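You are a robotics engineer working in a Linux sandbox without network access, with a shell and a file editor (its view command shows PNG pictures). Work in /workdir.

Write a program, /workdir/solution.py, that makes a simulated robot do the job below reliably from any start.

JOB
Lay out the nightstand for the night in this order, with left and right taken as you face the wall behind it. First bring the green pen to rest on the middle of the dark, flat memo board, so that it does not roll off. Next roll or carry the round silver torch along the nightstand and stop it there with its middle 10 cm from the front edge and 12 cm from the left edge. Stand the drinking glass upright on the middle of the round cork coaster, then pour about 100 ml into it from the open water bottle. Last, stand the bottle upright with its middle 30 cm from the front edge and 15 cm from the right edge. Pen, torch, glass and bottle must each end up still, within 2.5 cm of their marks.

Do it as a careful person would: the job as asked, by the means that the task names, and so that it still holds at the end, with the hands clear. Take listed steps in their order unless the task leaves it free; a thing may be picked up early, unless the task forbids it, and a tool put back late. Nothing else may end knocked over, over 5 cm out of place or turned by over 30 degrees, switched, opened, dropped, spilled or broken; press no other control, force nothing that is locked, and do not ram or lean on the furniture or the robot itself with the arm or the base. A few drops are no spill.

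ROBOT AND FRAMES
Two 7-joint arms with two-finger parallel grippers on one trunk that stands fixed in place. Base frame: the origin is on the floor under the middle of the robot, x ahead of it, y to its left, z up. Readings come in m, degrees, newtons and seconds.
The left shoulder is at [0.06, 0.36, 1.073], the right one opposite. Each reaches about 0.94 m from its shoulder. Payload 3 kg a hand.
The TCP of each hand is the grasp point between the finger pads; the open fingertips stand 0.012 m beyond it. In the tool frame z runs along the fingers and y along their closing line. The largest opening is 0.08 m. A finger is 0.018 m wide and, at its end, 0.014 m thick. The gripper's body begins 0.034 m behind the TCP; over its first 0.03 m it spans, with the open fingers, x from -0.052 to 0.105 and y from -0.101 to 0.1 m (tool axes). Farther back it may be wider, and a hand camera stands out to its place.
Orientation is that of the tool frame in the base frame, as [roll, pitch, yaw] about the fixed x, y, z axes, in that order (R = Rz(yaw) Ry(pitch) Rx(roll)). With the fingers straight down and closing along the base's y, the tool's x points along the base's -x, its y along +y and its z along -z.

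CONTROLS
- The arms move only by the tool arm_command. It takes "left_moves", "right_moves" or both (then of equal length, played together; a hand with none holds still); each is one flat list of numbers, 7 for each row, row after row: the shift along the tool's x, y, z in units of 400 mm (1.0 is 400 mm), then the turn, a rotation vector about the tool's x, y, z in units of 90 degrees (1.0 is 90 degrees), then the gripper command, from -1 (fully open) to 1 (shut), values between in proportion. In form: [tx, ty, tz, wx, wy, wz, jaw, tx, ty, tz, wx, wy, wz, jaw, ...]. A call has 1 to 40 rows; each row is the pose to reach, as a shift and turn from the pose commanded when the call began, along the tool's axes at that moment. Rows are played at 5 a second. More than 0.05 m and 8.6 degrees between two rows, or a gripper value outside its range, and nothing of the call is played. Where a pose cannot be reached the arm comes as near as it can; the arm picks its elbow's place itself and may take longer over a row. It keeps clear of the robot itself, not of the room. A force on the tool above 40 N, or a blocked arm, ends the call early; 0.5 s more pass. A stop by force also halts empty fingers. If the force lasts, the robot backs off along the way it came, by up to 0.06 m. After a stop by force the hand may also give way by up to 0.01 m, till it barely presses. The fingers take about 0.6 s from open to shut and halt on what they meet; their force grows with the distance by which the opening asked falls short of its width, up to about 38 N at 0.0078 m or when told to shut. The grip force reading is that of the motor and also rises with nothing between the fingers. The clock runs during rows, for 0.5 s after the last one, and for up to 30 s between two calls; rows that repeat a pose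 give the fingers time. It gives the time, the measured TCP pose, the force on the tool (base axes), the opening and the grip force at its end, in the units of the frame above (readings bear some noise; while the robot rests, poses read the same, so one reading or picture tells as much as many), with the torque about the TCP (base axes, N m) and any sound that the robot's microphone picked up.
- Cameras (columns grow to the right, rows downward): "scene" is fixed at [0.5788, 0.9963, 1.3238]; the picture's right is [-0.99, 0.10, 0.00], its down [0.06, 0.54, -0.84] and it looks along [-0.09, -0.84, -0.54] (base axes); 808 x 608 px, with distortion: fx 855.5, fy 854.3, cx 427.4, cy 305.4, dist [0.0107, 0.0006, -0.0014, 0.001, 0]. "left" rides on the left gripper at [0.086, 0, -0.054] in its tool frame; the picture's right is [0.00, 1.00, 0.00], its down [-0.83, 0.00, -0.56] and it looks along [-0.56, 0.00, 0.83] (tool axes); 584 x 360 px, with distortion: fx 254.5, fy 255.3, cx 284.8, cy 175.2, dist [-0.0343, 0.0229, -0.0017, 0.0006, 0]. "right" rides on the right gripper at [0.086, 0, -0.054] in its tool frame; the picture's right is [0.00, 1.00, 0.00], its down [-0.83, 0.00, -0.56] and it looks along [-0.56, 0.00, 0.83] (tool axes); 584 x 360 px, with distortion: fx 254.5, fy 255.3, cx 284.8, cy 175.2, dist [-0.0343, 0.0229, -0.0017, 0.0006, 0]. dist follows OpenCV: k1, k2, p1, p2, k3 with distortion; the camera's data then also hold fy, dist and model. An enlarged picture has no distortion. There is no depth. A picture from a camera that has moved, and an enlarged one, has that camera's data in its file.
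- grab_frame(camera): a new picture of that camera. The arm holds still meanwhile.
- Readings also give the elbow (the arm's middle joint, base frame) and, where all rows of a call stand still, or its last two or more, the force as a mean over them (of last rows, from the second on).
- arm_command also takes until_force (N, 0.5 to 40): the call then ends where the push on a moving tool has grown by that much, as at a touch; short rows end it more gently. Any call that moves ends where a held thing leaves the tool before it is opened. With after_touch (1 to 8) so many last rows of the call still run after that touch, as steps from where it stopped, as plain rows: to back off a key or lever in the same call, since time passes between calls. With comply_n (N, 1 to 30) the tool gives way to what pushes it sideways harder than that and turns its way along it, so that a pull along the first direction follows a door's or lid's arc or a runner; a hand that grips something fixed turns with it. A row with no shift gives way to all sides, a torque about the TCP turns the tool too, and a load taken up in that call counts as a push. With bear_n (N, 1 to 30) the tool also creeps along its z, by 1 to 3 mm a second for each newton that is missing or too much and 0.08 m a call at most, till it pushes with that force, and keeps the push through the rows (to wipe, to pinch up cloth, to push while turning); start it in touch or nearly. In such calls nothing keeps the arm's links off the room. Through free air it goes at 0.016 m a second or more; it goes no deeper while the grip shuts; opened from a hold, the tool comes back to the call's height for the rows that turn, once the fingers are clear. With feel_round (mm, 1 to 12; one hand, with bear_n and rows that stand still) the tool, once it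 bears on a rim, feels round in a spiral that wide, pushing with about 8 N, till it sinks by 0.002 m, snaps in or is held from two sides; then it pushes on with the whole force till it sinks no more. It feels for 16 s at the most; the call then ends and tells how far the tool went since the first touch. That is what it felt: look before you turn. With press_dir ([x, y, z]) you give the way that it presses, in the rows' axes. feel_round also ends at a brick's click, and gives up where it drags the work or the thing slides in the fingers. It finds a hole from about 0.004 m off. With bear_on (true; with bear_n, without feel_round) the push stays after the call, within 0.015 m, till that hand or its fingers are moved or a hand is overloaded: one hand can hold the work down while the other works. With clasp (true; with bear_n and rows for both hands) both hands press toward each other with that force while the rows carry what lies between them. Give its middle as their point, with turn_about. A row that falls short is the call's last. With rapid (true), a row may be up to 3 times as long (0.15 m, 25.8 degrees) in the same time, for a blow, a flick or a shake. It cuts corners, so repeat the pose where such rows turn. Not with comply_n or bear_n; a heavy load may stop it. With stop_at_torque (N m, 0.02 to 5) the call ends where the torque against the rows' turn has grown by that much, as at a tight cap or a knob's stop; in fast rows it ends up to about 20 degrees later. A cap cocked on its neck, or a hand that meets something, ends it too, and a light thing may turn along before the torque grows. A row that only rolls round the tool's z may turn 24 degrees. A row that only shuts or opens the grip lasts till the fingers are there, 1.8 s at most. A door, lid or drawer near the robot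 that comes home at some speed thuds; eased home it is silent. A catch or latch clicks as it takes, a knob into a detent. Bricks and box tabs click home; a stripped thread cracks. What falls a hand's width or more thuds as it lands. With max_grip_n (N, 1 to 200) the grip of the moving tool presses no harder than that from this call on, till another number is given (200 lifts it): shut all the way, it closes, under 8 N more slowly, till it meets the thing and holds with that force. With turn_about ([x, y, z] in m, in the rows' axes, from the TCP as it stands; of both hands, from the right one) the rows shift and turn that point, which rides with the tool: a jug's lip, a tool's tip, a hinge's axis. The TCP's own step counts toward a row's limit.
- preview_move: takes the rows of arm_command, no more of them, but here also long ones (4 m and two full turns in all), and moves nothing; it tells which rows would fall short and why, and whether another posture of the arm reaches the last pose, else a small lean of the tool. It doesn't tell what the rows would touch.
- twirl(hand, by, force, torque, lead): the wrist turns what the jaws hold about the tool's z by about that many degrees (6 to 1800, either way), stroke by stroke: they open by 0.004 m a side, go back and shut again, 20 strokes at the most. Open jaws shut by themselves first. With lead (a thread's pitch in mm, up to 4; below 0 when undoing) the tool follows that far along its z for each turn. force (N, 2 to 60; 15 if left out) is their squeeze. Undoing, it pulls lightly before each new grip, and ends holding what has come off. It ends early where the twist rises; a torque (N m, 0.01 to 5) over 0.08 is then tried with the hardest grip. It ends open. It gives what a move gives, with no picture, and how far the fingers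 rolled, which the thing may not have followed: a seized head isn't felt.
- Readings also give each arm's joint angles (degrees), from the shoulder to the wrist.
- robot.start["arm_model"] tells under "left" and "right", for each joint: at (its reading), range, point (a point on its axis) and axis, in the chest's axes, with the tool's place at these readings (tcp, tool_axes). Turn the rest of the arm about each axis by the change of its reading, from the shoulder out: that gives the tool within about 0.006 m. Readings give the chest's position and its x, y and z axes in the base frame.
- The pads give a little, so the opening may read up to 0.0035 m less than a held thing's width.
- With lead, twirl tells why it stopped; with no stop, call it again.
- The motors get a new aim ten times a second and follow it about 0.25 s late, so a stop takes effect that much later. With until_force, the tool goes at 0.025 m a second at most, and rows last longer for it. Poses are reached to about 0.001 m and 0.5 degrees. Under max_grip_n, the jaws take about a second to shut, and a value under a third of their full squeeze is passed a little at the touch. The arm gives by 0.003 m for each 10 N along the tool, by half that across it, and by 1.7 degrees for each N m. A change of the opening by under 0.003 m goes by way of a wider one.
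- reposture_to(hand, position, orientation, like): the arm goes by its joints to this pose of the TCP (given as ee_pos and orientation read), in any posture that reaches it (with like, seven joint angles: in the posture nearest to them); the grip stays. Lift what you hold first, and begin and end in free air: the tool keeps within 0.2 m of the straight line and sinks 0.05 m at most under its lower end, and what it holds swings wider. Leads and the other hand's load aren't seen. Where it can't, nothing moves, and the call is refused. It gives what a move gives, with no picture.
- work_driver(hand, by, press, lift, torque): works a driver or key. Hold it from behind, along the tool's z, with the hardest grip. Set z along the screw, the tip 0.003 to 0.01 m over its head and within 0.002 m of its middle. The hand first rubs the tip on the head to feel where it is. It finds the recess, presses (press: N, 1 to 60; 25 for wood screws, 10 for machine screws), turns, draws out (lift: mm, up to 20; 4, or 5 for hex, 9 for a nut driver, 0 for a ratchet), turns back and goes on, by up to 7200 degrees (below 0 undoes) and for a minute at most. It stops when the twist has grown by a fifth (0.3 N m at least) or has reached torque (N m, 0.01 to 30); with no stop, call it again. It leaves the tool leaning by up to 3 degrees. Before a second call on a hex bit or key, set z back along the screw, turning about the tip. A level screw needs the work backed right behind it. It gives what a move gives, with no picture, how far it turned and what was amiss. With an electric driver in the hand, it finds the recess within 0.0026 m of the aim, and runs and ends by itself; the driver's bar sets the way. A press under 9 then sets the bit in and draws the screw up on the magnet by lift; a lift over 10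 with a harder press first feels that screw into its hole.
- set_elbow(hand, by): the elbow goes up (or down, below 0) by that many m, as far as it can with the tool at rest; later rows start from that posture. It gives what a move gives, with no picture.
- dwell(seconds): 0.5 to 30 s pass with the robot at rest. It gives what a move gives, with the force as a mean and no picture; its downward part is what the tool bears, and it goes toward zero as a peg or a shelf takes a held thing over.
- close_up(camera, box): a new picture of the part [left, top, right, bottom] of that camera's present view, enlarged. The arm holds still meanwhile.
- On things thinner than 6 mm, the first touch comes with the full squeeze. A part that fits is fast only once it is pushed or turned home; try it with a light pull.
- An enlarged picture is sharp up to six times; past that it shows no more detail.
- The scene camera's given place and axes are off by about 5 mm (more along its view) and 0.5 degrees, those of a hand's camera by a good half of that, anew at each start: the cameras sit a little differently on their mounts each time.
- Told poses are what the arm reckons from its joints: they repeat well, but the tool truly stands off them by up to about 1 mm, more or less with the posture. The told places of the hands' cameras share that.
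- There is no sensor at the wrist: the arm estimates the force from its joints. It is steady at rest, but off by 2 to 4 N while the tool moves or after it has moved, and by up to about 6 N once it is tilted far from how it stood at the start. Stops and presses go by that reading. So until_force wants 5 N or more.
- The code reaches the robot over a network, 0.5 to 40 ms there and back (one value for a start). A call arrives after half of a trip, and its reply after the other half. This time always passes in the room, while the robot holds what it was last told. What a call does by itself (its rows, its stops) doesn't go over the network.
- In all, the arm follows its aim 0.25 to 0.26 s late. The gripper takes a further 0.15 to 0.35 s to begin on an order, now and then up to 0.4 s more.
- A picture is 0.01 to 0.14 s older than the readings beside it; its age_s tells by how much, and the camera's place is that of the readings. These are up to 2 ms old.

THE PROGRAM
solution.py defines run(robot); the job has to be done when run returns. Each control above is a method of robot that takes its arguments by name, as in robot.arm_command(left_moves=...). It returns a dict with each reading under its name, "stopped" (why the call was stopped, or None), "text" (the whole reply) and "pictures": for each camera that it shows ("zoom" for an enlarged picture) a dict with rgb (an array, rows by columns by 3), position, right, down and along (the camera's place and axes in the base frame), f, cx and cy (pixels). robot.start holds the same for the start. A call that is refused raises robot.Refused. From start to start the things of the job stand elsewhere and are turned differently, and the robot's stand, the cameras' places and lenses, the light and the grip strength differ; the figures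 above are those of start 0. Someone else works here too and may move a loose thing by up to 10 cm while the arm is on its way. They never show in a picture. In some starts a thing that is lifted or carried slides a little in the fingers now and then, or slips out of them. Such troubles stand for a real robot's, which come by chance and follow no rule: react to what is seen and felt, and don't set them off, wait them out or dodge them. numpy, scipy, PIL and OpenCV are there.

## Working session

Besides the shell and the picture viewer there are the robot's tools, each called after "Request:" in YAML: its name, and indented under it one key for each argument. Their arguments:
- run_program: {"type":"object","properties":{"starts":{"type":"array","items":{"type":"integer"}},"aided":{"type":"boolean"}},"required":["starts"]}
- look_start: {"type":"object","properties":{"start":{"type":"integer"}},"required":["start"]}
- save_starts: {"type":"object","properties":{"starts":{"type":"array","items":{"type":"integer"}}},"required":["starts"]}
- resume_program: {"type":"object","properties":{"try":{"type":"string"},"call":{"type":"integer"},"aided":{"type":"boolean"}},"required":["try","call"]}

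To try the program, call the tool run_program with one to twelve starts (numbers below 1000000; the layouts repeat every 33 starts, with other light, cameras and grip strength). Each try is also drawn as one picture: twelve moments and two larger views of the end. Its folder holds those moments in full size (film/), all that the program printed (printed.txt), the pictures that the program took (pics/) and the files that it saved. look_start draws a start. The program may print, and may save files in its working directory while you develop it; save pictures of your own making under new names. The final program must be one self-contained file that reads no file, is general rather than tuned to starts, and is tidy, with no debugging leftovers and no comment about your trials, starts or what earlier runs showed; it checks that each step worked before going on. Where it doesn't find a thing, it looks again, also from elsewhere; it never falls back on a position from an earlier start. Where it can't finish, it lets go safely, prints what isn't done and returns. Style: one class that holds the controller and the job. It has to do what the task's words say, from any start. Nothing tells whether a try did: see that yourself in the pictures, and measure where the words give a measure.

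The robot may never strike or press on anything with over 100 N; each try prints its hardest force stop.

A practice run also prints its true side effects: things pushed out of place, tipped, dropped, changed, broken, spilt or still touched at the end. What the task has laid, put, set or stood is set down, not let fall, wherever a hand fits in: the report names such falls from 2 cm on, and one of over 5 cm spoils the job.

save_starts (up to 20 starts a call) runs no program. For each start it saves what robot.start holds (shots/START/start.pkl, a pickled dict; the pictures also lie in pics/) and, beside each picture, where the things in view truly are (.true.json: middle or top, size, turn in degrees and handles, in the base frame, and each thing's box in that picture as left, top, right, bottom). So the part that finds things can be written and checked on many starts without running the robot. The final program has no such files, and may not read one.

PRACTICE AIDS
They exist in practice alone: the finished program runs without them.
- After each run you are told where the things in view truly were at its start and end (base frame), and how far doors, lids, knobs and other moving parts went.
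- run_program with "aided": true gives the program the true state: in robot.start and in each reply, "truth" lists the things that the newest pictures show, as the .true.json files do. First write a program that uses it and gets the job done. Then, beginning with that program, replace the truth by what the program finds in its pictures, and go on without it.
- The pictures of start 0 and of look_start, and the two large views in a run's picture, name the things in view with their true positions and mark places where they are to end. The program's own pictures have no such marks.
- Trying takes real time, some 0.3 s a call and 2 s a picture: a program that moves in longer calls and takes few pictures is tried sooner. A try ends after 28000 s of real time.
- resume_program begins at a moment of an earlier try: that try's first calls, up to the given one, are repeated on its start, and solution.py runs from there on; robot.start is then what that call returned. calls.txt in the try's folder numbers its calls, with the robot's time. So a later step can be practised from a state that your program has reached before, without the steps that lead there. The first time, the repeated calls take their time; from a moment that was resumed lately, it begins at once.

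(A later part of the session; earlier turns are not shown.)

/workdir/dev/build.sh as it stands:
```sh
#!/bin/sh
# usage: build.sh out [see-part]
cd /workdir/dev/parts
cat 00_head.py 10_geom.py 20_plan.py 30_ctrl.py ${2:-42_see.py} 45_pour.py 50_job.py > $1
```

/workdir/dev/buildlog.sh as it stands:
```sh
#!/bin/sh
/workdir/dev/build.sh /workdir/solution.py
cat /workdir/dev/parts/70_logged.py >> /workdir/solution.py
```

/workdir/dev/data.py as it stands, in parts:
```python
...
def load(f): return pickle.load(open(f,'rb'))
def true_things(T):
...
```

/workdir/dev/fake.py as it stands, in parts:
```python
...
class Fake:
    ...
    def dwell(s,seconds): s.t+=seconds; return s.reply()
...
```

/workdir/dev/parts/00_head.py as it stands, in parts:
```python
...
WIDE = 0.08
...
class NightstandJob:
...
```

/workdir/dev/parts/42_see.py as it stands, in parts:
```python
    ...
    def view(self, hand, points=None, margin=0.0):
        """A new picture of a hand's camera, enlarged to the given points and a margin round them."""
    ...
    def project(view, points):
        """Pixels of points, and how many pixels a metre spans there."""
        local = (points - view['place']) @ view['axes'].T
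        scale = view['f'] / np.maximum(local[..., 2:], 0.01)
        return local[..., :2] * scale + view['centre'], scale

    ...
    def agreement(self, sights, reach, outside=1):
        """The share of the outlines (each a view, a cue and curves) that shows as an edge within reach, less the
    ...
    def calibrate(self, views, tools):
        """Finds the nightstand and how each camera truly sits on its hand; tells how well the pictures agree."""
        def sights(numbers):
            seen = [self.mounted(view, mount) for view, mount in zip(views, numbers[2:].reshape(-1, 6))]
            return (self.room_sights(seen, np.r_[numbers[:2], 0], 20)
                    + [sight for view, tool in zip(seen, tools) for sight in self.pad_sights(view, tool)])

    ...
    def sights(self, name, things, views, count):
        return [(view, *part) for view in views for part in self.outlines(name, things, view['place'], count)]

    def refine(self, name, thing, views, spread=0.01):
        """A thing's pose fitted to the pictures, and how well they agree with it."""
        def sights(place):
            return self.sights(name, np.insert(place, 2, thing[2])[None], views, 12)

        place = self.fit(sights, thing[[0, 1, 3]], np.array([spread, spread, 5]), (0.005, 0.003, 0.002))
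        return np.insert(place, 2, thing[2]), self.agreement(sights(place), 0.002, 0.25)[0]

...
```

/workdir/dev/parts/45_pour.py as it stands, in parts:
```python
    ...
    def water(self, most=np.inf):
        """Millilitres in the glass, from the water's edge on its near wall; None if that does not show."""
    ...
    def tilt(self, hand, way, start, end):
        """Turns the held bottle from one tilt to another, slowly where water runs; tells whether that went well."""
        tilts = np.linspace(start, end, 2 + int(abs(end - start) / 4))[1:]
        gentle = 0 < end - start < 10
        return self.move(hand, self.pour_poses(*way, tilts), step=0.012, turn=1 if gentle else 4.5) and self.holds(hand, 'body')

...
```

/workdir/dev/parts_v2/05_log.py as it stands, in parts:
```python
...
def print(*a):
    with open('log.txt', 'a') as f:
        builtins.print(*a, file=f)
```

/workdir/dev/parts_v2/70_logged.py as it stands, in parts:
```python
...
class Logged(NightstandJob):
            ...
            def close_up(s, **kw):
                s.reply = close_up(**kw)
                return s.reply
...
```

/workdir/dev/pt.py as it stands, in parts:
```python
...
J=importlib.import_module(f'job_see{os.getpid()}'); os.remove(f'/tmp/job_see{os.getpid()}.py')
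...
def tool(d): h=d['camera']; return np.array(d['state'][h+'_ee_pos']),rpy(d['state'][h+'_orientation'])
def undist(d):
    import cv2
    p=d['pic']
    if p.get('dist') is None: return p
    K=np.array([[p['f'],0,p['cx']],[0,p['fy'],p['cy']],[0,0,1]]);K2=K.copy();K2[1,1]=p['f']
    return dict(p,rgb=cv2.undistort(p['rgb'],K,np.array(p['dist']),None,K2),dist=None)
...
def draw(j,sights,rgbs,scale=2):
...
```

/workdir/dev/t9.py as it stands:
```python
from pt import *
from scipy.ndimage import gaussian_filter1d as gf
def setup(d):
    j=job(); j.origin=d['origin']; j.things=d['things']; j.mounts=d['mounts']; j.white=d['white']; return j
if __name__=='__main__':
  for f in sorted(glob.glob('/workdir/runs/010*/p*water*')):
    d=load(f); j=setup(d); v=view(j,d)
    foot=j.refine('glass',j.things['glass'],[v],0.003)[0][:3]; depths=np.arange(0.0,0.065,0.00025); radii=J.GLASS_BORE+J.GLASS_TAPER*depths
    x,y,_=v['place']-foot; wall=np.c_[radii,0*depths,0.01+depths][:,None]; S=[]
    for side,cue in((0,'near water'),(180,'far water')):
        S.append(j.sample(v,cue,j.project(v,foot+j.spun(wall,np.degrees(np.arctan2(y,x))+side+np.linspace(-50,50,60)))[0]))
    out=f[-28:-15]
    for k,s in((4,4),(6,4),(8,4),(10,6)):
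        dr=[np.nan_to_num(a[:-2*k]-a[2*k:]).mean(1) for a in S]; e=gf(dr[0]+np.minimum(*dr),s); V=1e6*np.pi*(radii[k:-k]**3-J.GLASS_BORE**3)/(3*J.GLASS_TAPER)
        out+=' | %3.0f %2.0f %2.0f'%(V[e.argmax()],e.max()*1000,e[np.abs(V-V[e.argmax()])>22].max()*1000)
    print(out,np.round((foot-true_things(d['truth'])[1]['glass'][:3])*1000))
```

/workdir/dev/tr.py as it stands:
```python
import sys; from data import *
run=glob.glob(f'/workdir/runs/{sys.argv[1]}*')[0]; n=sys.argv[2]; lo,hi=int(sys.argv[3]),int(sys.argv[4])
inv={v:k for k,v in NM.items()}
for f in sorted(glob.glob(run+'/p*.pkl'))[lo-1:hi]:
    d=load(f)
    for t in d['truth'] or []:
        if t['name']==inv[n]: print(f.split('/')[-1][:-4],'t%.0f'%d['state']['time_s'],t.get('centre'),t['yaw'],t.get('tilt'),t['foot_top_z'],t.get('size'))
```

```bash
cd /workdir/runs/012_start134; grep -v "see far" log.txt | sed -n '/t=121/,$p' | cut -c1-200; ls; python3 /workdir/dev/lg.py 012_start135 012_start139 012_start140 012_start153 012_start163
```

```text
t=121 open: ['pour', 'bottle']
  plan bottle: ('right', ('body', 0.08), 'mark') cost 4.6 pose [-0.003, 0.0, 0.099, 174.0, -58.0, 0.0, 0.0]
  see near bottle T 1 -1 0 q 93 again pic 27
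  plan bottle: ('right', ('body', 0.08), 'mark') cost 3.0 pose [-0.003, 0.0, 0.099, 180.0, -58.0, 0.0, 0.0]
  see still bottle T 1 -0 0 q 94 again pic 28
  see still bottle T -0 0 0 q 32 again pic 29
  see still bottle T -1 1 0 q 39 again pic 30
  grip bottle 0.054 36.5
  carry bottle: cost 11.3 rise 0.015 turn 6
  pour plan [186, 50] gap 0.010 ease 19 v20
  MOVED pen [-0.061, -0.015, 0.0, 20.0] tilt 0
  MOVED board [-0.061, -0.014, 0.0, 20.0] tilt 0
  inhand bottle [-24.0, 0.0, 17.0] tilt 0
  see near glass T 2 7 0 q 53 again pic 31
  inhand bottle [-23.0, -0.0, 19.0] tilt 69
  water 21 edge 0.031 other 0.010
  tilt 71.0 poured 21
  inhand bottle [-23.0, -1.0, 19.0] tilt 73
  water 27 edge 0.048 other 0.014
  tilt 75.0 poured 27
  inhand bottle [-23.0, -0.0, 20.0] tilt 77
  water 54 edge 0.029 other 0.014
  tilt 79.0 poured 54
  inhand bottle [-23.0, -0.0, 19.0] tilt 81
  water 86 edge 0.037 other 0.020
  tilt 83.0 poured 86
  inhand bottle [-22.0, 0.0, 19.0] tilt 82
  water 111 edge 0.040 other 0.006
  tilt 84.3 poured 111
  inhand bottle [-23.0, 1.0, 18.0] tilt 3
  water 111 edge 0.053 other 0.014
  home left [-10.0, -5.0, 8.0, 137.0, 25.0, 55.0, -27.0]
  carry bottle: cost 9.0 rise 0.015 turn -15
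  stop right stopped in row 5 (right hand): TOUCH [0.0005 0.0001 0.0223] [4.2, 1.6, 0.3]
  stop right stopped in row 4 (right hand): TOUCH [-0.      0.0002  0.0222] [3.9, -0.2, 0.1]
  eased 0.0536 [3.6, 0.4, -2.9] 0.0193
  home right [2.0, -5.0, 6.0, 137.0, 26.0, 52.0, -18.0]
  home left [-9.0, -5.0, 7.0, 137.0, 25.0, 55.0, -28.0]
  home right [3.0, -5.0, 5.0, 136.0, 26.0, 53.0, -19.0]
t=219 open: []
Done; the glass holds about 111 ml.
  END t 219 cpu 54
calls.txt
film
film.png
log.txt
p001_find_nightstand_left.pkl
p002_find_nightstand_right.pkl
p003_find_nightstand_left.pkl
p004_find_nightstand_right.pkl
p005_survey_left.pkl
p006_survey_right.pkl
p007_near_pen_left.pkl
p008_still_pen_left.pkl
p009_still_pen_left.pkl
p010_still_pen_left.pkl
p011_near_board_left.pkl
p012_survey_left.pkl
p013_survey_right.pkl
p014_near_torch_left.pkl
p015_still_torch_left.pkl
p016_still_torch_left.pkl
p017_still_torch_left.pkl
p018_survey_left.pkl
p019_survey_right.pkl
p020_near_glass_left.pkl
p021_still_glass_left.pkl
p022_still_glass_left.pkl
p023_still_glass_left.pkl
p024_near_coaster_left.pkl
p025_survey_left.pkl
p026_survey_right.pkl
p027_near_bottle_right.pkl
p028_still_bottle_right.pkl
p029_still_bottle_right.pkl
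p030_still_bottle_right.pkl
p031_near_glass_left.pkl
p032_water_left.pkl
p033_water_left.pkl
p034_water_left.pkl
p035_water_left.pkl
p036_water_left.pkl
p037_water_left.pkl
p038_survey_left.pkl
p039_survey_right.pkl
p040_survey_left.pkl
p041_survey_right.pkl
pics
printed.txt
solution.py
## 012_start135
 cal0.62 cal0.65 {origin [-2.8, -0.0]}
t=7 pen Ln8 N(pen 2,2,0 q98) Ln7 s98 s89 s84 g8.7 c6 ih[0,-1,9] N(boa 1,1,0 q51) T e1/8.7
t=52 torch R2 N(tor 0,-3,0 q81) R1 s79 s80 s74 g28.9 c6 T e1/28.9
t=90 glass R6 N(gla -1,0,0 q100) R5 s100 s93 s98 g5.3 c11 ih[18,34,42] N(coa 0,0,0 q71) T T e9/5.3 RP
t=129 pour Lneck/bottle-aside8 N(bot 0,0,0 q100) Lneck/bottle-aside6 s100 s99 s97 g31.2 c8 T e2/31.2
t=168 pour Rbody6 N(bot 0,-1,0 q88) Rbody5 s87 s34 s32 g55.9 c13^26 P[162,58]g10e22v20 ih[-9,0,10] N(gla 0,3,0 q52) ih[-10,0,14] w21/56/12@71.0 w35/51/7@75.0 w67/45/9@79.0 w90/44/4@82.0 w111/51/2@82.9 w113/66/5 c13^26 T T e6/54.7
t=250 END {Done; the glass holds about 113 ml.} {END t 250 cpu 64}
## 012_start139
 cal0.68 cal0.72 {origin [-2.6, -1.1]}
t=6 pen L3 N(pen 2,2,0 q98) L2 s98 s96 s81 g8.8 c6 ih[-3,-1,8] N(boa 0,1,0 q72) T e1/8.8
t=45 torch R2 N(tor -1,-1,0 q89) R1 s85 s82 s72 g28.4 c7 T e1/28.4
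t=84 glass R7 N(gla -3,-1,0 q96) R6 s95 s94 s92 g5.2 c9 ih[27,-33,41] N(coa 0,-2,0 q56) T T e10/5.0 RP
t=123 pour Rbody6 N(bot 1,0,0 q97) Rbody3 s97 s31 s31 g55.1 c14^26 P[174,50]g10e22v20 ih[-7,0,9] N(gla 1,7,0 q52 #31) w22/39/8@71.0 w49/30/14@75.0 w85/32/14@79.0 w100/28/16@80.3 w86/57/6 c12^26 T e1/54.9 RP
t=205 END {Done; the glass holds about 86 ml.} {END t 205 cpu 50}
## 012_start140
 cal0.61 cal0.64 {origin [-2.2, -0.4]} [tor -1,1,0 q52 #8]
t=21 pen L2 N(pen 1,3,0 q98) L0 s98 s86 s78 g9.0 c4 ih[-1,-1,7] N(boa 0,2,1 q62) T e2/9.0 [pen 0,1,-1 q39 #15]
t=51 torch R2 N(tor -1,0,0 q83) R1 s86 s79 s77 g29.5 c8 T e2/29.5 [pen 0,1,-1 q39 #21]
t=91 glass R9 N(gla -1,1,0 q100) R8 s100 s95 s96 g5.4 c14 ih[17,34,35] N(coa 0,1,0 q75) T e1/5.4 [pen 0,1,-1 q36 #28]
t=127 pour Rbody4 N(bot 1,1,0 q97) Rbody2 s97 s32 s33 g55.1 c14^26 P[162,50]g10e21v19 ih[-7,0,9] N(gla 2,6,0 q50 #33) w25/48/13@71.0 w43/46/14@75.0 w73/36/17@79.0 w101/41/9@81.5 w103/67/7 c12^26 T e1/55.1 RP [pen 0,1,-1 q37 #40]
t=207 END {Done; the glass holds about 103 ml.} {END t 207 cpu 54}
## 012_start153
 cal0.69 cal0.65 {origin [-2.0, -0.0]}
t=6 pen Ln9 N(pen -1,-1,0 q98) Ln8 s97 s98 s93 g8.9 c7 ih[12,-1,14] N(boa -2,-2,-1 q63) T e2/8.9
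t=58 torch L2 N(tor -1,2,0 q87) L1 s87 s87 s79(-1,6,0 #17) g28.9 c5 T e2/28.5 RP
t=98 glass L2 N(gla -1,0,0 q97) L0 s96 s84 s88 g3.3 c7 ih[0,-35,39] N(coa 0,1,0 q77) T e2/3.3
t=133 pour Lneck/bottle-aside8 N(bot 0,-1,0 q93) Lneck/bottle-aside7 s93 s88 s94 g32.9 c7 T T e14/24.1
t=172 pour Rbody4 N(bot 0,1,0 q97) Rbody2 s97 s32 s28 g55.5 c13^26 P[174,58]g09e21v20 ih[-8,1,9] N(gla -1,2,0 q51) w23/50/8@71.0 w41/43/10@75.0 w80/34/10@79.0 w106/35/15@80.8 w95/62/5 c12^26 T e1/55.5
t=248 END {Done; the glass holds about 95 ml.} {END t 248 cpu 72}
## 012_start163
 cal0.68 cal0.65 {origin [-1.4, -0.2]}
t=5 pen L/pen-drag12 N(pen 2,-1,0 q93) L/pen-drag12 s93 s89 s81 {MOVED pen [-0.019, 0.006, 0.0, -43.0] tilt 56}
t=41 pen L4 N(pen 0,-2,0 q98) L2 s98 s89 s67 g8.6 c6 ih[27,0,16] N(boa 1,2,-1 q54) T e1/8.6
t=83 torch R2 N(tor -1,-1,0 q86) R1 s86 {MOVED torch [0.064, 0.0, 0.0, 12.0] tilt 36} s8(-66,1,-12 #22)
t=104 torch R2 N(tor -2,-1,2 q85) R1 s85 s86 s75 g28.3 c5 T e2/28.3
t=139 glass L2 N(gla -2,0,0 q95) L0 s95 s94 s98 g4.9 c7 ih[0,-35,39] N(coa -1,0,0 q73) T e2/4.7
t=173 pour Rbody4 N(bot 0,0,0 q96) Rbody2 s94 s27 s23 g55.4 c14^26 P[174,58]g10e22v20 ih[-8,0,10] N(gla 1,2,0 q57) w22/44/10@71.0 w41/32/22@75.0 w78/35/7@79.0 w102/35/10@81.0 w101/57/8 c12^26 T e2/55.4 RP
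t=253 END {Done; the glass holds about 101 ml.} {END t 253 cpu 71}
```

```bash
cd /workdir/runs/012_start150; ls pics | head -30; ls film; python3 - <<'E'
import glob,cv2,numpy as np
fs=sorted(glob.glob('film/*'))
print([ (f,cv2.imread(f).shape) for f in fs[3:8]])
ims=[cv2.imread(f) for f in fs[4:8]]
h,w=ims[0].shape[:2]
ims=[cv2.resize((255*(i[int(h*.3):int(h*.85),int(w*.25):int(w*.7)]/255.)**0.7).astype(np.uint8),None,fx=1.7,fy=1.7,interpolation=cv2.INTER_CUBIC) for i in ims]
cv2.imwrite('/workdir/dev/m1.png',np.vstack([np.hstack(ims[:2]),np.hstack(ims[2:])]))
E
cd /workdir/dev; python3 tr.py 012_start150 torch 9 16;python3 tr.py 012_start150 pen 9 16
```

```text
000_left.json
000_left.png
000_right.json
000_right.png
000_scene.json
000_scene.png
003_zoom.json
003_zoom.png
004_zoom.json
004_zoom.png
008_zoom.json
008_zoom.png
009_zoom.json
009_zoom.png
010_zoom.json
010_zoom.png
011_zoom.json
011_zoom.png
015_zoom.json
015_zoom.png
018_zoom.json
018_zoom.png
019_zoom.json
019_zoom.png
022_zoom.json
022_zoom.png
024_zoom.json
024_zoom.png
026_zoom.json
026_zoom.png
00_0s.png
01_6s.png
02_24s.png
03_45s.png
04_51s.png
05_56s.png
06_56s.png
07_61s.png
08_70s.png
09_75s.png
10_81s.png
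11_82s.png
[('film/03_45s.png', (400, 640, 3)), ('film/04_51s.png', (400, 640, 3)), ('film/05_56s.png', (400, 640, 3)), ('film/06_56s.png', (400, 640, 3)), ('film/07_61s.png', (400, 640, 3))]
p009_survey_right t28 [0.502, 0.092, 0.572] -90.0 0 [0.55, 0.594] [0.167, 0.044, 0.044]
p010_near_torch_left t45 [0.502, 0.092, 0.572] -90.0 0 [0.55, 0.594] [0.167, 0.044, 0.044]
p011_still_torch_left t48 [0.502, 0.092, 0.572] -90.0 0 [0.55, 0.594] [0.167, 0.044, 0.044]
p012_still_torch_left t49 [0.502, 0.092, 0.572] -90.0 0 [0.55, 0.594] [0.167, 0.044, 0.044]
p013_still_torch_left t51 [0.502, 0.092, 0.572] -90.0 0 [0.55, 0.594] [0.167, 0.044, 0.044]
p014_survey_left t62 [0.487, 0.09, 0.572] -78.0 0 [0.55, 0.594] [0.167, 0.044, 0.044]
p015_survey_right t62 [0.487, 0.09, 0.572] -78.0 0 [0.55, 0.594] [0.167, 0.044, 0.044]
p016_survey_left t71 [0.487, 0.09, 0.572] -78.0 0 [0.55, 0.594] [0.167, 0.044, 0.044]
p009_survey_right t28 [0.461, 0.105, 0.555] -90.0 0 [0.55, 0.56] [0.142, 0.012, 0.01]
p010_near_torch_left t45 [0.461, 0.105, 0.555] -90.0 0 [0.55, 0.56] [0.142, 0.012, 0.01]
p011_still_torch_left t48 [0.461, 0.105, 0.555] -90.0 0 [0.55, 0.56] [0.142, 0.012, 0.01]
p012_still_torch_left t49 [0.461, 0.105, 0.555] -90.0 0 [0.55, 0.56] [0.142, 0.012, 0.01]
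p013_still_torch_left t51 [0.461, 0.105, 0.555] -90.0 0 [0.55, 0.56] [0.142, 0.012, 0.01]
p014_survey_left t62 [0.369, 0.011, 0.006] -72.0 108 [-0.001, 0.013] [0.142, 0.012, 0.01]
p015_survey_right t62 [0.369, 0.011, 0.006] -72.0 108 [-0.001, 0.013] [0.142, 0.012, 0.01]
p016_survey_left t71 [0.369, 0.011, 0.006] -72.0 108 [-0.001, 0.013] [0.142, 0.012, 0.01]
```

View /workdir/dev/m1.png

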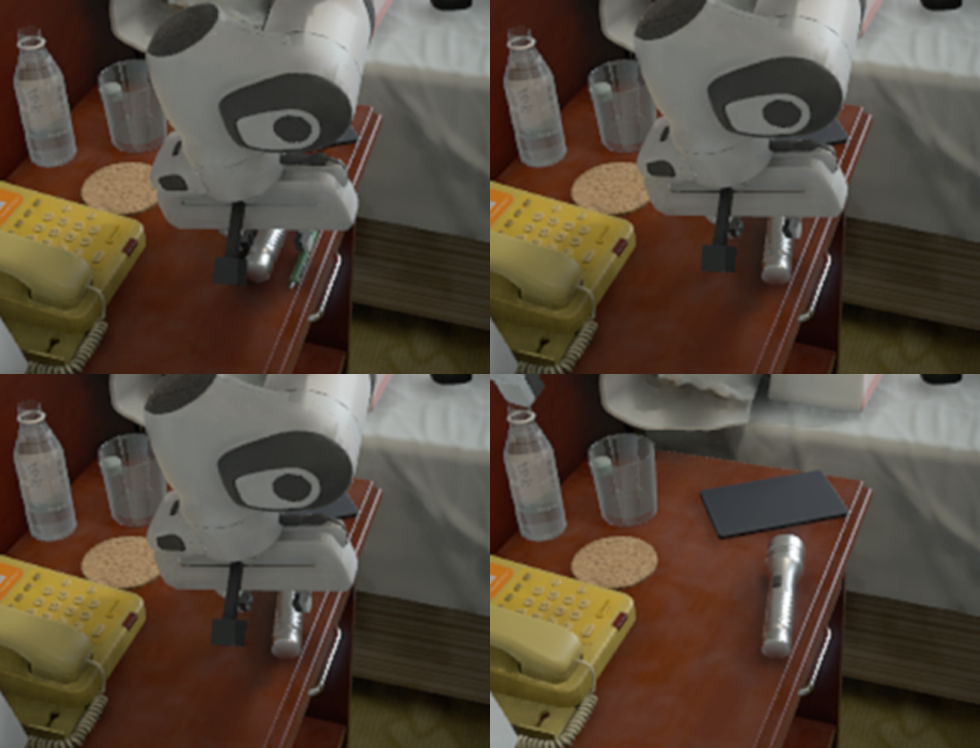

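```bash
cd /workdir; cat > solution.py <<'E'
def run(robot):
    s = robot.start
    open('log.txt', 'w').write(s['text'][:900] + '\n' + str([(t['name'], t.get('centre'), t.get('yaw'), t.get('tilt'), t.get('foot_top_z')) for t in robot.grab_frame(camera='left').get('truth', []) if t['name'] in ('pen', 'torch')]))
    robot.close_up(camera='scene', box=[330, 270, 560, 480])
    robot.grab_frame(camera='right')
E
```

```text
(no output)
```

Request:
resume_program:
  try: "012_start150"
  call: 27
  aided: true

```text
start 150: the program ran to its end; ended at 54 s after 3 calls; force stops 1, the hardest at 40 N; side effects: torch is still touched; picture: runs/013_start150/film.png
truly, at the start (base frame, m): pen middle [0.461, 0.105, 0.555], turned -90.0 degrees; memo board middle [0.556, -0.104, 0.554], turned 124.0 degrees; torch middle [0.502, 0.092, 0.572], turned -90.0 degrees; nightstand top top [0.64, 0.077, 0.55], turned -90.0 degrees; tumbler middle [0.73, -0.04, 0.596], turned -90.0 degrees; coaster middle [0.699, 0.068, 0.553], turned 2.0 degrees; water bottle middle [0.816, 0.027, 0.637], turned 16.0 degrees; make-up-room switch middle [0.842, 0.212, 0.823], turned to -3.5 degrees (shut -4.0, open 4.0); do-not-disturb switch middle [0.842, 0.246, 0.823], turned to -3.5 degrees (shut -4.0, open 4.0); left lamp switch middle [0.842, 0.16, 0.823], turned to -3.5 degrees (shut -4.0, open 4.0); telephone redial key middle [0.656, 0.211, 0.581], slid to -0.0 (shut 0.0, open 0.002); right lamp switch middle [0.842, 0.126, 0.823], turned to -3.5 degrees (shut -4.0, open 4.0); telephone speaker key middle [0.656, 0.174, 0.581], slid to -0.0 (shut 0.0, open 0.002); telephone key star middle [0.678, 0.214, 0.583], slid to -0.0 (shut 0.0, open 0.002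); telephone key 0 middle [0.678, 0.196, 0.583], slid to -0.0 (shut 0.0, open 0.002); telephone key hash middle [0.678, 0.177, 0.583], slid to -0.0 (shut 0.0, open 0.002)
truly, at the end (base frame, m): pen middle [0.461, 0.105, 0.555], turned -90.0 degrees; memo board middle [0.556, -0.104, 0.554], turned 124.0 degrees; torch middle [0.494, 0.091, 0.572], turned -84.0 degrees; nightstand top top [0.64, 0.077, 0.55], turned -90.0 degrees; tumbler middle [0.73, -0.04, 0.596], turned -90.0 degrees; coaster middle [0.699, 0.068, 0.553], turned 2.0 degrees; water bottle middle [0.816, 0.027, 0.637], turned 16.0 degrees; telephone speaker key middle [0.656, 0.174, 0.581], slid to -0.0 (shut 0.0, open 0.002); telephone redial key middle [0.656, 0.211, 0.581], slid to -0.0 (shut 0.0, open 0.002); telephone key hash middle [0.678, 0.177, 0.583], slid to -0.0 (shut 0.0, open 0.002); telephone key 0 middle [0.678, 0.196, 0.583], slid to -0.0 (shut 0.0, open 0.002); telephone mute key middle [0.69, 0.158, 0.585], slid to -0.0 (shut 0.0, open 0.002); nightstand drawer middle [0.604, 0.076, 0.434], slid to 0.0 (shut 0.0, open 0.27); telephone key star middle [0.678, 0.214, 0.583], slid to -0.0 (shut 0.0, open 0.002); telephone key 9 middle [0.696, 0.177, 0.585], slid to -0.0 (shut 0.0, open 0.002); telephone key 8 middle [0.696, 0.196, 0.585], slid to -0.0 (shut 0.0, open 0.002)
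truly, parts that move: make-up-room switch turns from -4 (shut) to 4 (open) degrees: -3.5 at the start, -3.5 to -3.5 on the way, -3.5 at the end; do-not-disturb switch turns from -4 (shut) to 4 (open) degrees: -3.5 at the start, -3.5 to -3.5 on the way, -3.5 at the end; left lamp switch turns from -4 (shut) to 4 (open) degrees: -3.5 at the start, -3.5 to -3.5 on the way, -3.5 at the end; telephone redial key slides from 0 (shut) to 2 (open) mm: -0 at the start, -0 to -0 on the way, -0 at the end; right lamp switch turns from -4 (shut) to 4 (open) degrees: -3.5 at the start, -3.5 to -3.5 on the way, -3.5 at the end; telephone speaker key slides from 0 (shut) to 2 (open) mm: -0 at the start, -0 to -0 on the way, -0 at the end; telephone key star slides from 0 (shut) to 2 (open) mm: -0 at the start, -0 to -0 on the way, -0 at the end; telephone key 0 slides from 0 (shut) to 2 (open) mm: -0 at the start, -0 to -0 on the way, -0 at the end
```

Request:
resume_program:
  try: "012_start150"
  call: 28
  aided: true

```text
start 150: the program ran to its end; ended at 56 s after 3 calls; force stops 1, the hardest at 40 N; side effects: memo pen on the floor; picture: runs/014_start150/film.png
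truly, at the start (base frame, m): pen middle [0.461, 0.105, 0.555], turned -90.0 degrees; memo board middle [0.556, -0.104, 0.554], turned 124.0 degrees; torch middle [0.502, 0.092, 0.572], turned -90.0 degrees; nightstand top top [0.64, 0.077, 0.55], turned -90.0 degrees; tumbler middle [0.73, -0.04, 0.596], turned -90.0 degrees; coaster middle [0.699, 0.068, 0.553], turned 2.0 degrees; water bottle middle [0.816, 0.027, 0.637], turned 16.0 degrees; make-up-room switch middle [0.842, 0.212, 0.823], turned to -3.5 degrees (shut -4.0, open 4.0); do-not-disturb switch middle [0.842, 0.246, 0.823], turned to -3.5 degrees (shut -4.0, open 4.0); left lamp switch middle [0.842, 0.16, 0.823], turned to -3.5 degrees (shut -4.0, open 4.0); telephone redial key middle [0.656, 0.211, 0.581], slid to -0.0 (shut 0.0, open 0.002); right lamp switch middle [0.842, 0.126, 0.823], turned to -3.5 degrees (shut -4.0, open 4.0); telephone speaker key middle [0.656, 0.174, 0.581], slid to -0.0 (shut 0.0, open 0.002); telephone key star middle [0.678, 0.214, 0.583], slid to -0.0 (shut 0.0, open 0.002); telephone key 0 middle [0.678, 0.196, 0.583], slid to -0.0 (shut 0.0, open 0.002); telephone key hash middle [0.678, 0.177, 0.583], slid to -0.0 (shut 0.0, open 0.002)
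truly, at the end (base frame, m): pen middle [0.369, 0.011, 0.006], turned -72.0 degrees; memo board middle [0.556, -0.104, 0.554], turned 124.0 degrees; torch middle [0.487, 0.09, 0.572], turned -78.0 degrees; nightstand top top [0.64, 0.077, 0.55], turned -90.0 degrees; tumbler middle [0.73, -0.04, 0.596], turned -90.0 degrees; coaster middle [0.699, 0.068, 0.553], turned 2.0 degrees; water bottle middle [0.816, 0.027, 0.637], turned 16.0 degrees; telephone speaker key middle [0.656, 0.174, 0.581], slid to -0.0 (shut 0.0, open 0.002); telephone redial key middle [0.656, 0.211, 0.581], slid to -0.0 (shut 0.0, open 0.002); telephone key hash middle [0.678, 0.177, 0.583], slid to -0.0 (shut 0.0, open 0.002); telephone key 0 middle [0.678, 0.196, 0.583], slid to -0.0 (shut 0.0, open 0.002); telephone mute key middle [0.69, 0.158, 0.585], slid to -0.0 (shut 0.0, open 0.002); nightstand drawer middle [0.604, 0.076, 0.434], slid to 0.0 (shut 0.0, open 0.27); telephone key star middle [0.678, 0.214, 0.583], slid to -0.0 (shut 0.0, open 0.002); telephone key 9 middle [0.696, 0.177, 0.585], slid to -0.0 (shut 0.0, open 0.002); telephone key 8 middle [0.696, 0.196, 0.585], slid to -0.0 (shut 0.0, open 0.002)
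truly, parts that move: make-up-room switch turns from -4 (shut) to 4 (open) degrees: -3.5 at the start, -3.5 to -3.5 on the way, -3.5 at the end; do-not-disturb switch turns from -4 (shut) to 4 (open) degrees: -3.5 at the start, -3.5 to -3.5 on the way, -3.5 at the end; left lamp switch turns from -4 (shut) to 4 (open) degrees: -3.5 at the start, -3.5 to -3.5 on the way, -3.5 at the end; telephone redial key slides from 0 (shut) to 2 (open) mm: -0 at the start, -0 to -0 on the way, -0 at the end; right lamp switch turns from -4 (shut) to 4 (open) degrees: -3.5 at the start, -3.5 to -3.5 on the way, -3.5 at the end; telephone speaker key slides from 0 (shut) to 2 (open) mm: -0 at the start, -0 to -0 on the way, -0 at the end; telephone key star slides from 0 (shut) to 2 (open) mm: -0 at the start, -0 to -0 on the way, -0 at the end; telephone key 0 slides from 0 (shut) to 2 (open) mm: -0 at the start, -0 to -0 on the way, -0 at the end
```

```bash
cd /workdir; dev/buildlog.sh; for r in 013 014; do grep -vE "^right|chest|joint|elbow" runs/${r}_start150/log.txt | cut -c1-420; echo; ls runs/${r}_start150/pics; done; python3 - <<'E'
import cv2,glob,numpy as np
ims=[]
for r in('013','014'):
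    fs=sorted(glob.glob(f'/workdir/runs/{r}_start150/pics/*.png'))
    l=[f for f in fs if 'left' in f][-1]; z=[f for f in fs if 'zoom' in f][-1]
    ims.append(np.hstack([cv2.resize((255*(cv2.imread(f)/255.)**0.7).astype(np.uint8),s) for f,s in((l,(700,432)),(z,(473,432)))]))
cv2.imwrite('/workdir/dev/m1.png',np.vstack(ims))
E
```

```text
time_s: 54.3
left_ee_pos: [0.4989, 0.1265, 0.5941]
left_orientation: [-168.0, 12.0, 93.4]
left_contact_force: [-0.6, 2.5, 7.1]
left_torque: [0.18, -0.1, 0.1]
left_gripper_width: 0.0
left_grasp_force: 29.5
stops so far: 1, the hardest at 40 N
stopped in row 4 (left hand): the force on the tool passed its limit at 40 N (t
[('pen', [0.461, 0.105, 0.555], -90.0, 0, [0.55, 0.56]), ('torch', [0.494, 0.091, 0.572], -84.0, 0, [0.55, 0.594])]

033_left.json
033_left.png
034_zoom.json
034_zoom.png
035_right.json
035_right.png
time_s: 56.0
left_ee_pos: [0.4979, 0.1259, 0.5909]
left_orientation: [-168.1, 12.2, 93.3]
left_contact_force: [0.5, -0.7, -0.5]
left_mean force: [0.41, 0.08, 0.79]
left_torque: [0.09, 0.1, 0.02]
left_gripper_width: 0.0517
left_grasp_force: 0.1
heard: thud
stops so far: 1, the hardest at 40 N
[('pen', [0.369, 0.011, 0.006], -72.0, 108, [-0.001, 0.013]), ('torch', [0.487, 0.09, 0.572], -78.0, 0, [0.55, 0.594])]

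035_left.json
035_left.png
036_zoom.json
036_zoom.png
037_right.json
037_right.png
```

View /workdir/dev/m1.png

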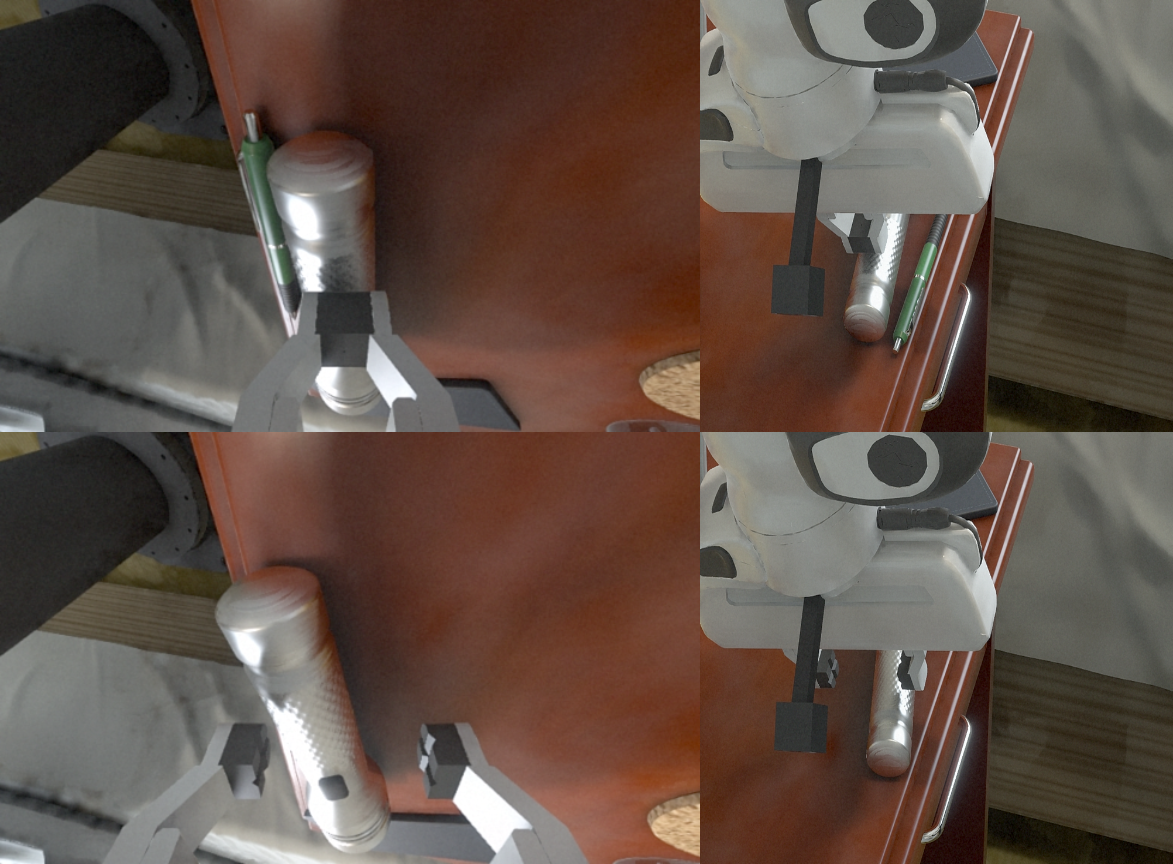

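```bash
cd /workdir/dev; cat > t14.py <<'E'
from t9 import *
import cv2
run='/workdir/runs/012_start150'; ims=[]
for fs in (['p005_survey_left','p006_survey_right'],['p007_near_torch_left']):
    ds=[load(f'{run}/{f}.pkl') for f in fs]; j=setup(ds[0]); vs=[view(j,d) for d in ds]; T=true_things(ds[0]['truth'])[1]['torch']
    t,q=j.refine('torch',T,vs); print(np.round((t-T)*(1e3,1e3,1e3,1)),q,j.agreement(j.sights('torch',T[None],vs,12),0.002,.25))
    for d,v in zip(ds,vs):
        s=j.sights('torch',T[None],[v],12); P=j.project(v,s[0][2])[0].reshape(-1,2); lo=np.maximum(P.min(0)-25,0).astype(int)*2; hi=(P.max(0)+25).astype(int)*2
        im=draw(j,s,{v['hand']:undist(d)['rgb']},2)[0]; cue=np.dstack([cv2.resize(np.clip((v['cues']['grey']-1)*110,0,255).astype(np.uint8),None,fx=2,fy=2)]*3)
        ims.append(np.vstack([cv2.resize(a[lo[1]:hi[1],lo[0]:hi[0]],(400,300)) for a in(im,cue)]))
cv2.imwrite('m1.png',np.hstack(ims)[...,::-1])
E
python3 t14.py; grep -n -E "dwell" ../runs/012_start139/calls.txt; ls ../runs/012_start139 | grep water
```

```text
[-4.  0.  0.  1.] 0.7140250653028488 [0.4]
[-2. -3.  0.  0.] 0.1463543213903904 [0.1]
94:94 161.4 s dwell
97:97 166.2 s dwell
100:100 170.8 s dwell
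103:103 174.9 s dwell
p032_water_left.pkl
p033_water_left.pkl
p034_water_left.pkl
p035_water_left.pkl
p036_water_left.pkl
```

View /workdir/dev/m1.png

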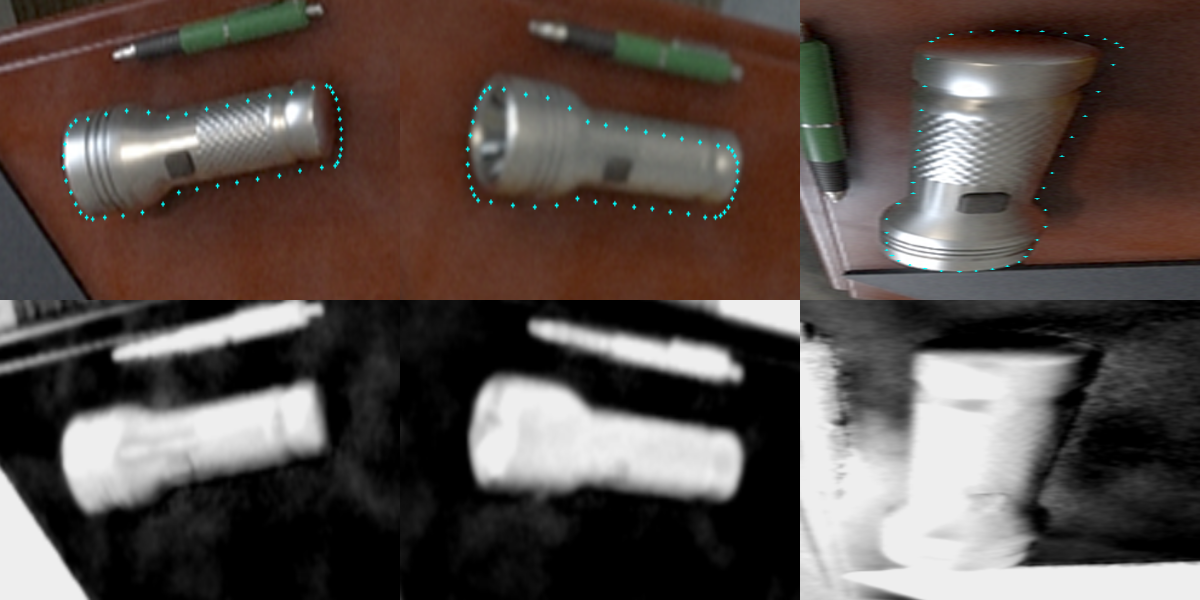

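```bash
cd /workdir/dev; cat > st.py <<'E'
import glob,collections,numpy as np,sys
E=collections.defaultdict(list); O=[]
for pat in sys.argv[1:]:
  for run in sorted(glob.glob(f'/workdir/runs/{pat}*')):
    first=set()
    for l in open(run+'/log.txt'):
        w=l.split()
        if w and w[0]=='origin': O.append(eval(l[9:]))
        if w and w[0]=='see' and w[3]=='T' and (w[1],w[2]) not in first and int(w[8])>40:
            e=list(map(float,w[4:6]))
            if max(map(abs,e))<15: E[w[1],w[2]].append(e); first.add((w[1],w[2]))
print('origin',np.mean(O,0).round(1),np.std(O,0).round(1))
for k,v in sorted(E.items()): print(k,len(v),np.mean(v,0).round(1),np.std(v,0).round(1),np.abs(v).max(0))
E
python3 st.py 010 011 012
cd /workdir; cat > /workdir/dev/parts/80_water.py <<'E'


def run(robot):
    import pickle
    d = pickle.load(open('/workdir/runs/012_start139/p034_water_left.pkl', 'rb')) if False else SAVED
    j = NightstandJob.__new__(NightstandJob)
    j.robot, j.state = robot, robot.start
    j.origin, j.things, j.mounts, j.white, j.pose, j.held = d['origin'], d['things'], d['mounts'], d['white'], d['pose'], d['held']
    j.opening = {'left': WIDE, 'right': 0}
    j.camera = lambda hand, first=robot.grab_frame(camera='left')['pictures']['left']: first
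    out = open('log.txt', 'w')
    def series(n, tag):
        for k in range(n):
            j.state = robot.dwell(seconds=0.5 + 0.037 * (k % 3))
            out.write('%s %.1f %s\n' % (tag, j.state['time_s'], j.water()))
    way = (174, 50)
    series(14, 'a79')
    j.tilt('right', way, 79, 80.3)
    series(14, 'a80.3')
    j.tilt('right', way, 80.3, 74)
    series(10, 'b74')
    j.tilt('right', way, 74, 80.3)
    series(6, 'c80.3')
    j.tilt('right', way, 80.3, 81.3)
    series(14, 'c81.3')
    j.tilt('right', way, 81.3, 0)
    series(4, 'd0')
E
python3 - <<'E'
import pickle,numpy as np,subprocess
d=pickle.load(open('/workdir/runs/012_start139/p034_water_left.pkl','rb'))
np.set_printoptions(precision=8,suppress=True)
S={k:d[k] for k in('origin','things','mounts','white','pose','held')}
subprocess.run(['/workdir/dev/build.sh','/workdir/solution.py'])
open('/workdir/solution.py','a').write('\nfrom numpy import array, float32\nSAVED='+repr(S)+open('/workdir/dev/parts/80_water.py').read())
E
sed -n 97,101p runs/012_start139/calls.txt
```

```text
origin [-2.3 -0.4] [0.9 0.5]
('far', 'board') 17 [-1.9 -0.5] [1.  0.6] [4. 1.]
('far', 'bottle') 17 [-2.4  0.8] [1.  0.8] [4. 2.]
('far', 'coaster') 17 [-2.1  0.2] [1.  0.6] [4. 1.]
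('far', 'glass') 17 [-2.1  0.4] [0.8 0.9] [4. 2.]
('far', 'pen') 17 [-1.4 -0.7] [0.8 0.6] [3. 1.]
('far', 'torch') 17 [-2.5  0.2] [1.1 0.6] [5. 1.]
('near', 'board') 13 [0.  0.6] [1.8 1.3] [4. 3.]
('near', 'bottle') 15 [ 0.1 -0.1] [1.1 0.7] [3. 1.]
('near', 'coaster') 15 [-0.1 -0.1] [0.8 0.9] [1. 2.]
('near', 'glass') 15 [-0.9 -0.1] [0.9 0.9] [3. 2.]
('near', 'pen') 16 [1.1 1.1] [1.  1.6] [3. 4.]
('near', 'torch') 17 [-0.7 -2.3] [1.  2.9] [ 3. 11.]
('still', 'bottle') 12 [0.2 0. ] [0.7 0.6] [1. 1.]
('still', 'glass') 12 [-1.   0.1] [0.8 1. ] [3. 2.]
('still', 'pen') 13 [1.  1.1] [1.1 1.3] [3. 3.]
('still', 'torch') 13 [-0.4 -1.2] [0.6 1.6] [1. 4.]
97 166.2 s dwell
98 166.2 s close_up
99 167.8 s arm_command
100 170.8 s dwell
101 170.9 s close_up
```

Request:
resume_program:
  try: "012_start139"
  call: 99

```text
start 139: the program ran to its end; ended at 247 s after 130 calls; force stops 0; side effects: water is still touched; picture: runs/015_start139/film.png
truly, at the start (base frame, m): pen middle [0.479, 0.247, 0.555], turned -90.0 degrees; memo board middle [0.54, -0.1, 0.554], turned 0.0 degrees; torch middle [0.444, -0.081, 0.572], turned -90.0 degrees; nightstand top top [0.59, 0.077, 0.55], turned -90.0 degrees; tumbler middle [0.756, -0.026, 0.596], turned -173.0 degrees; coaster middle [0.59, 0.06, 0.553], turned -90.0 degrees; water bottle middle [0.744, 0.072, 0.637], turned -111.0 degrees; do-not-disturb switch middle [0.792, 0.246, 0.823], turned to -3.5 degrees (shut -4.0, open 4.0); make-up-room switch middle [0.792, 0.212, 0.823], turned to -3.5 degrees (shut -4.0, open 4.0); left lamp switch middle [0.792, 0.16, 0.823], turned to -3.5 degrees (shut -4.0, open 4.0); right lamp switch middle [0.792, 0.126, 0.823], turned to -3.5 degrees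 (shut -4.0, open 4.0); telephone handset middle [0.681, 0.261, 0.602], turned -90.0 degrees; telephone redial key middle [0.606, 0.211, 0.581], slid to -0.0 (shut 0.0, open 0.002); telephone key star middle [0.628, 0.214, 0.583], slid to -0.0 (shut 0.0, open 0.002); telephone key 7 middle [0.646, 0.214, 0.585], slid to -0.0 (shut 0.0, open 0.002); telephone key 0 middle [0.628, 0.196, 0.583], slid to -0.0 (shut 0.0, open 0.002)
truly, at the end (base frame, m): pen middle [0.537, -0.101, 0.562], turned -105.0 degrees; memo board middle [0.54, -0.1, 0.554], turned 0.0 degrees; torch middle [0.488, 0.232, 0.572], turned -76.0 degrees; nightstand top top [0.59, 0.077, 0.55], turned -90.0 degrees; tumbler middle [0.589, 0.063, 0.602], turned 173.0 degrees; coaster middle [0.59, 0.06, 0.553], turned -90.0 degrees; water bottle middle [0.529, 0.009, 0.663], turned -117.0 degrees; telephone speaker key middle [0.606, 0.174, 0.581], slid to -0.0 (shut 0.0, open 0.002); telephone mute key middle [0.64, 0.158, 0.585], slid to -0.0 (shut 0.0, open 0.002); telephone key hash middle [0.628, 0.177, 0.583], slid to -0.0 (shut 0.0, open 0.002); telephone flash key middle [0.67, 0.158, 0.588], slid to -0.0 (shut 0.0, open 0.002); telephone key 9 middle [0.646, 0.177, 0.585], slid to -0.0 (shut 0.0, open 0.002); telephone key 0 middle [0.628, 0.196, 0.583], slid to -0.0 (shut 0.0, open 0.002); handset cord middle [0.611, 0.323, 0.557]; telephone key 6 middle [0.663, 0.177, 0.587], slid to -0.0 (shut 0.0, open 0.002); telephone redial key middle [0.606, 0.211, 0.581], slid to -0.0 (shut 0.0, open 0.002)
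truly, parts that move: do-not-disturb switch turns from -4 (shut) to 4 (open) degrees: -3.5 at the start, -3.5 to -3.5 on the way, -3.5 at the end; make-up-room switch turns from -4 (shut) to 4 (open) degrees: -3.5 at the start, -3.5 to -3.5 on the way, -3.5 at the end; left lamp switch turns from -4 (shut) to 4 (open) degrees: -3.5 at the start, -3.5 to -3.5 on the way, -3.5 at the end; right lamp switch turns from -4 (shut) to 4 (open) degrees: -3.5 at the start, -3.5 to -3.5 on the way, -3.5 at the end; telephone redial key slides from 0 (shut) to 2 (open) mm: -0 at the start, -0 to -0 on the way, -0 at the end; telephone key star slides from 0 (shut) to 2 (open) mm: -0 at the start, -0 to -0 on the way, -0 at the end; telephone key 7 slides from 0 (shut) to 2 (open) mm: -0 at the start, -0 to -0 on the way, -0 at the end; telephone key 0 slides from 0 (shut) to 2 (open) mm: -0 at the start, -0 to -0 on the way, -0 at the end
  water 60 edge 0.025 other 0.014
  water 67 edge 0.029 other 0.009
  water 76 edge 0.031 other 0.006
  water 86 edge 0.028 other 0.013
  water 76 edge 0.028 other 0.012
  water 75 edge 0.030 other 0.010
  water 75 edge 0.032 other 0.009
  water 78 edge 0.031 other 0.008
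  water 83 edge 0.020 other 0.004
  water 77 edge 0.037 other 0.009
  water 77 edge 0.037 other 0.009
  water 77 edge 0.038 other 0.009
  water 76 edge 0.038 other 0.009
  water 76 edge 0.039 other 0.009
  water 89 edge 0.042 other 0.012
  water 91 edge 0.043 other 0.010
  water 92 edge 0.042 other 0.011
  water 94 edge 0.042 other 0.009
  water 95 edge 0.042 other 0.011
  water 95 edge 0.043 other 0.012
  water 95 edge 0.041 other 0.012
  water 88 edge 0.039 other 0.008
  water 89 edge 0.040 other 0.008
  water 89 edge 0.039 other 0.008
  water 88 edge 0.040 other 0.008
  water 88 edge 0.040 other 0.009
  water 89 edge 0.040 other 0.008
  water 88 edge 0.041 other 0.008
  water 88 edge 0.040 other 0.008
  water 88 edge 0.040 other 0.007
  water 88 edge 0.039 other 0.008
  water 88 edge 0.039 other 0.008
  water 88 edge 0.040 other 0.008
  water 88 edge 0.040 other 0.008
  water 88 edge 0.040 other 0.008
  water 88 edge 0.040 other 0.008
  water 88 edge 0.040 other 0.008
  water 88 edge 0.040 other 0.008
  water 88 edge 0.039 other 0.006
  water 88 edge 0.039 other 0.006
  water 88 edge 0.040 other 0.005
  water 88 edge 0.039 other 0.007
  water 88 edge 0.038 other 0.006
  water 88 edge 0.039 other 0.005
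  water 99 edge 0.044 other 0.010
  water 102 edge 0.043 other 0.013
  water 102 edge 0.042 other 0.009
  water 103 edge 0.042 other 0.012
  water 103 edge 0.042 other 0.011
  water 104 edge 0.042 other 0.009
  water 105 edge 0.042 other 0.011
  water 106 edge 0.040 other 0.011
  water 106 edge 0.041 other 0.012
  water 107 edge 0.041 other 0.011
  water 106 edge 0.038 other 0.012
  water 99 edge 0.038 other 0.006
  water 99 edge 0.037 other 0.006
  water 98 edge 0.038 other 0.007
  water 98 edge 0.052 other 0.007
  water 98 edge 0.052 other 0.007
  water 98 edge 0.053 other 0.006
  water 98 edge 0.052 other 0.006
```

```bash
cd /workdir/dev; ./buildlog.sh; cat > t15.py <<'E'
from t9 import *
P0=np.array(J.PAD_EDGES); runs=sorted(glob.glob('/workdir/runs/01[012]_*'))
data=[]
for run in runs:
    c=[load(f) for f in sorted(glob.glob(run+'/p*find_night*'))[-2:]]; s=[load(f) for f in sorted(glob.glob(run+'/p*survey*'))[:2]]
    n=[load(sorted(glob.glob(run+f'/p*near_{k}*'))[0]) for k in('pen','glass','bottle') if glob.glob(run+f'/p*near_{k}*')]
    data.append((c,s,n))
for dx,dz in eval(sys.argv[1]):
    J.PAD_EDGES=(P0+(dx,0,dz)).tolist(); O=[];F=[];N=[];Q=[];M=[]
    for c,s,n in data:
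        j=setup(s[0]); o,T=true_things(s[0]['truth']); T.update(true_things(s[1]['truth'])[1]); j.mounts={h:np.zeros(6) for h in J.HANDS}
        Q.append(j.calibrate([view(j,d,False) for d in c],[tool(d) for d in c])); O.append(j.origin-o); M+=list(j.mounts.values())
        vs=[view(j,d) for d in s]
        F+=[j.refine(k,T[k],vs)[0]-T[k] for k in('glass','coaster','pen','bottle') if k in T]
        for d in n:
            k=d['tag'][5:]; t=true_things(d['truth'])[1].get(k)
            if t is not None: N.append(j.refine(k,t,[view(j,d)])[0]-t)
    f=lambda a:(np.round(1e3*np.mean(a,0)[:2],1).tolist(),np.round(1e3*np.std(a,0)[:2],1).tolist())
    print(dx,dz,'origin',f(O),'far',f(F),'near',f(N),'q %.2f'%np.mean(Q),'mount',np.round(np.mean(M,0)*1e3,1))
E
export OMP_NUM_THREADS=1; (python3 t15.py "[(0,0),(0.0005,0)]" & python3 t15.py "[(-0.0005,0),(0,0.0005)]"; wait)
```

```text
0 0 origin ([-2.2, -0.5], [0.9, 0.5]) far ([-2.0, -0.0], [1.2, 0.9]) near ([0.1, 0.4], [1.2, 1.2]) q 0.65 mount [-0.7  0.5 -0.8 -2.3 -3.1  1.7]
0.0005 0 origin ([-2.3, -0.7], [1.4, 0.6]) far ([-2.1, -0.2], [1.7, 1.0]) near ([0.2, 0.4], [1.7, 1.5]) q 0.64 mount [-0.4  0.2 -0.7 -1.7 -2.1  1.5]
-0.0005 0 origin ([-1.7, -0.4], [0.9, 0.5]) far ([-1.5, 0.1], [1.1, 0.9]) near ([0.2, 0.3], [1.1, 1.2]) q 0.65 mount [-0.7  0.9 -0.5 -2.2 -3.2  1.8]
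0 0.0005 origin ([-1.5, -0.3], [0.9, 0.6]) far ([-1.1, 0.3], [1.1, 0.9]) near ([0.1, 0.3], [1.3, 1.2]) q 0.65 mount [-0.7  0.1 -0.2 -0.5 -3.4  1.9]
```

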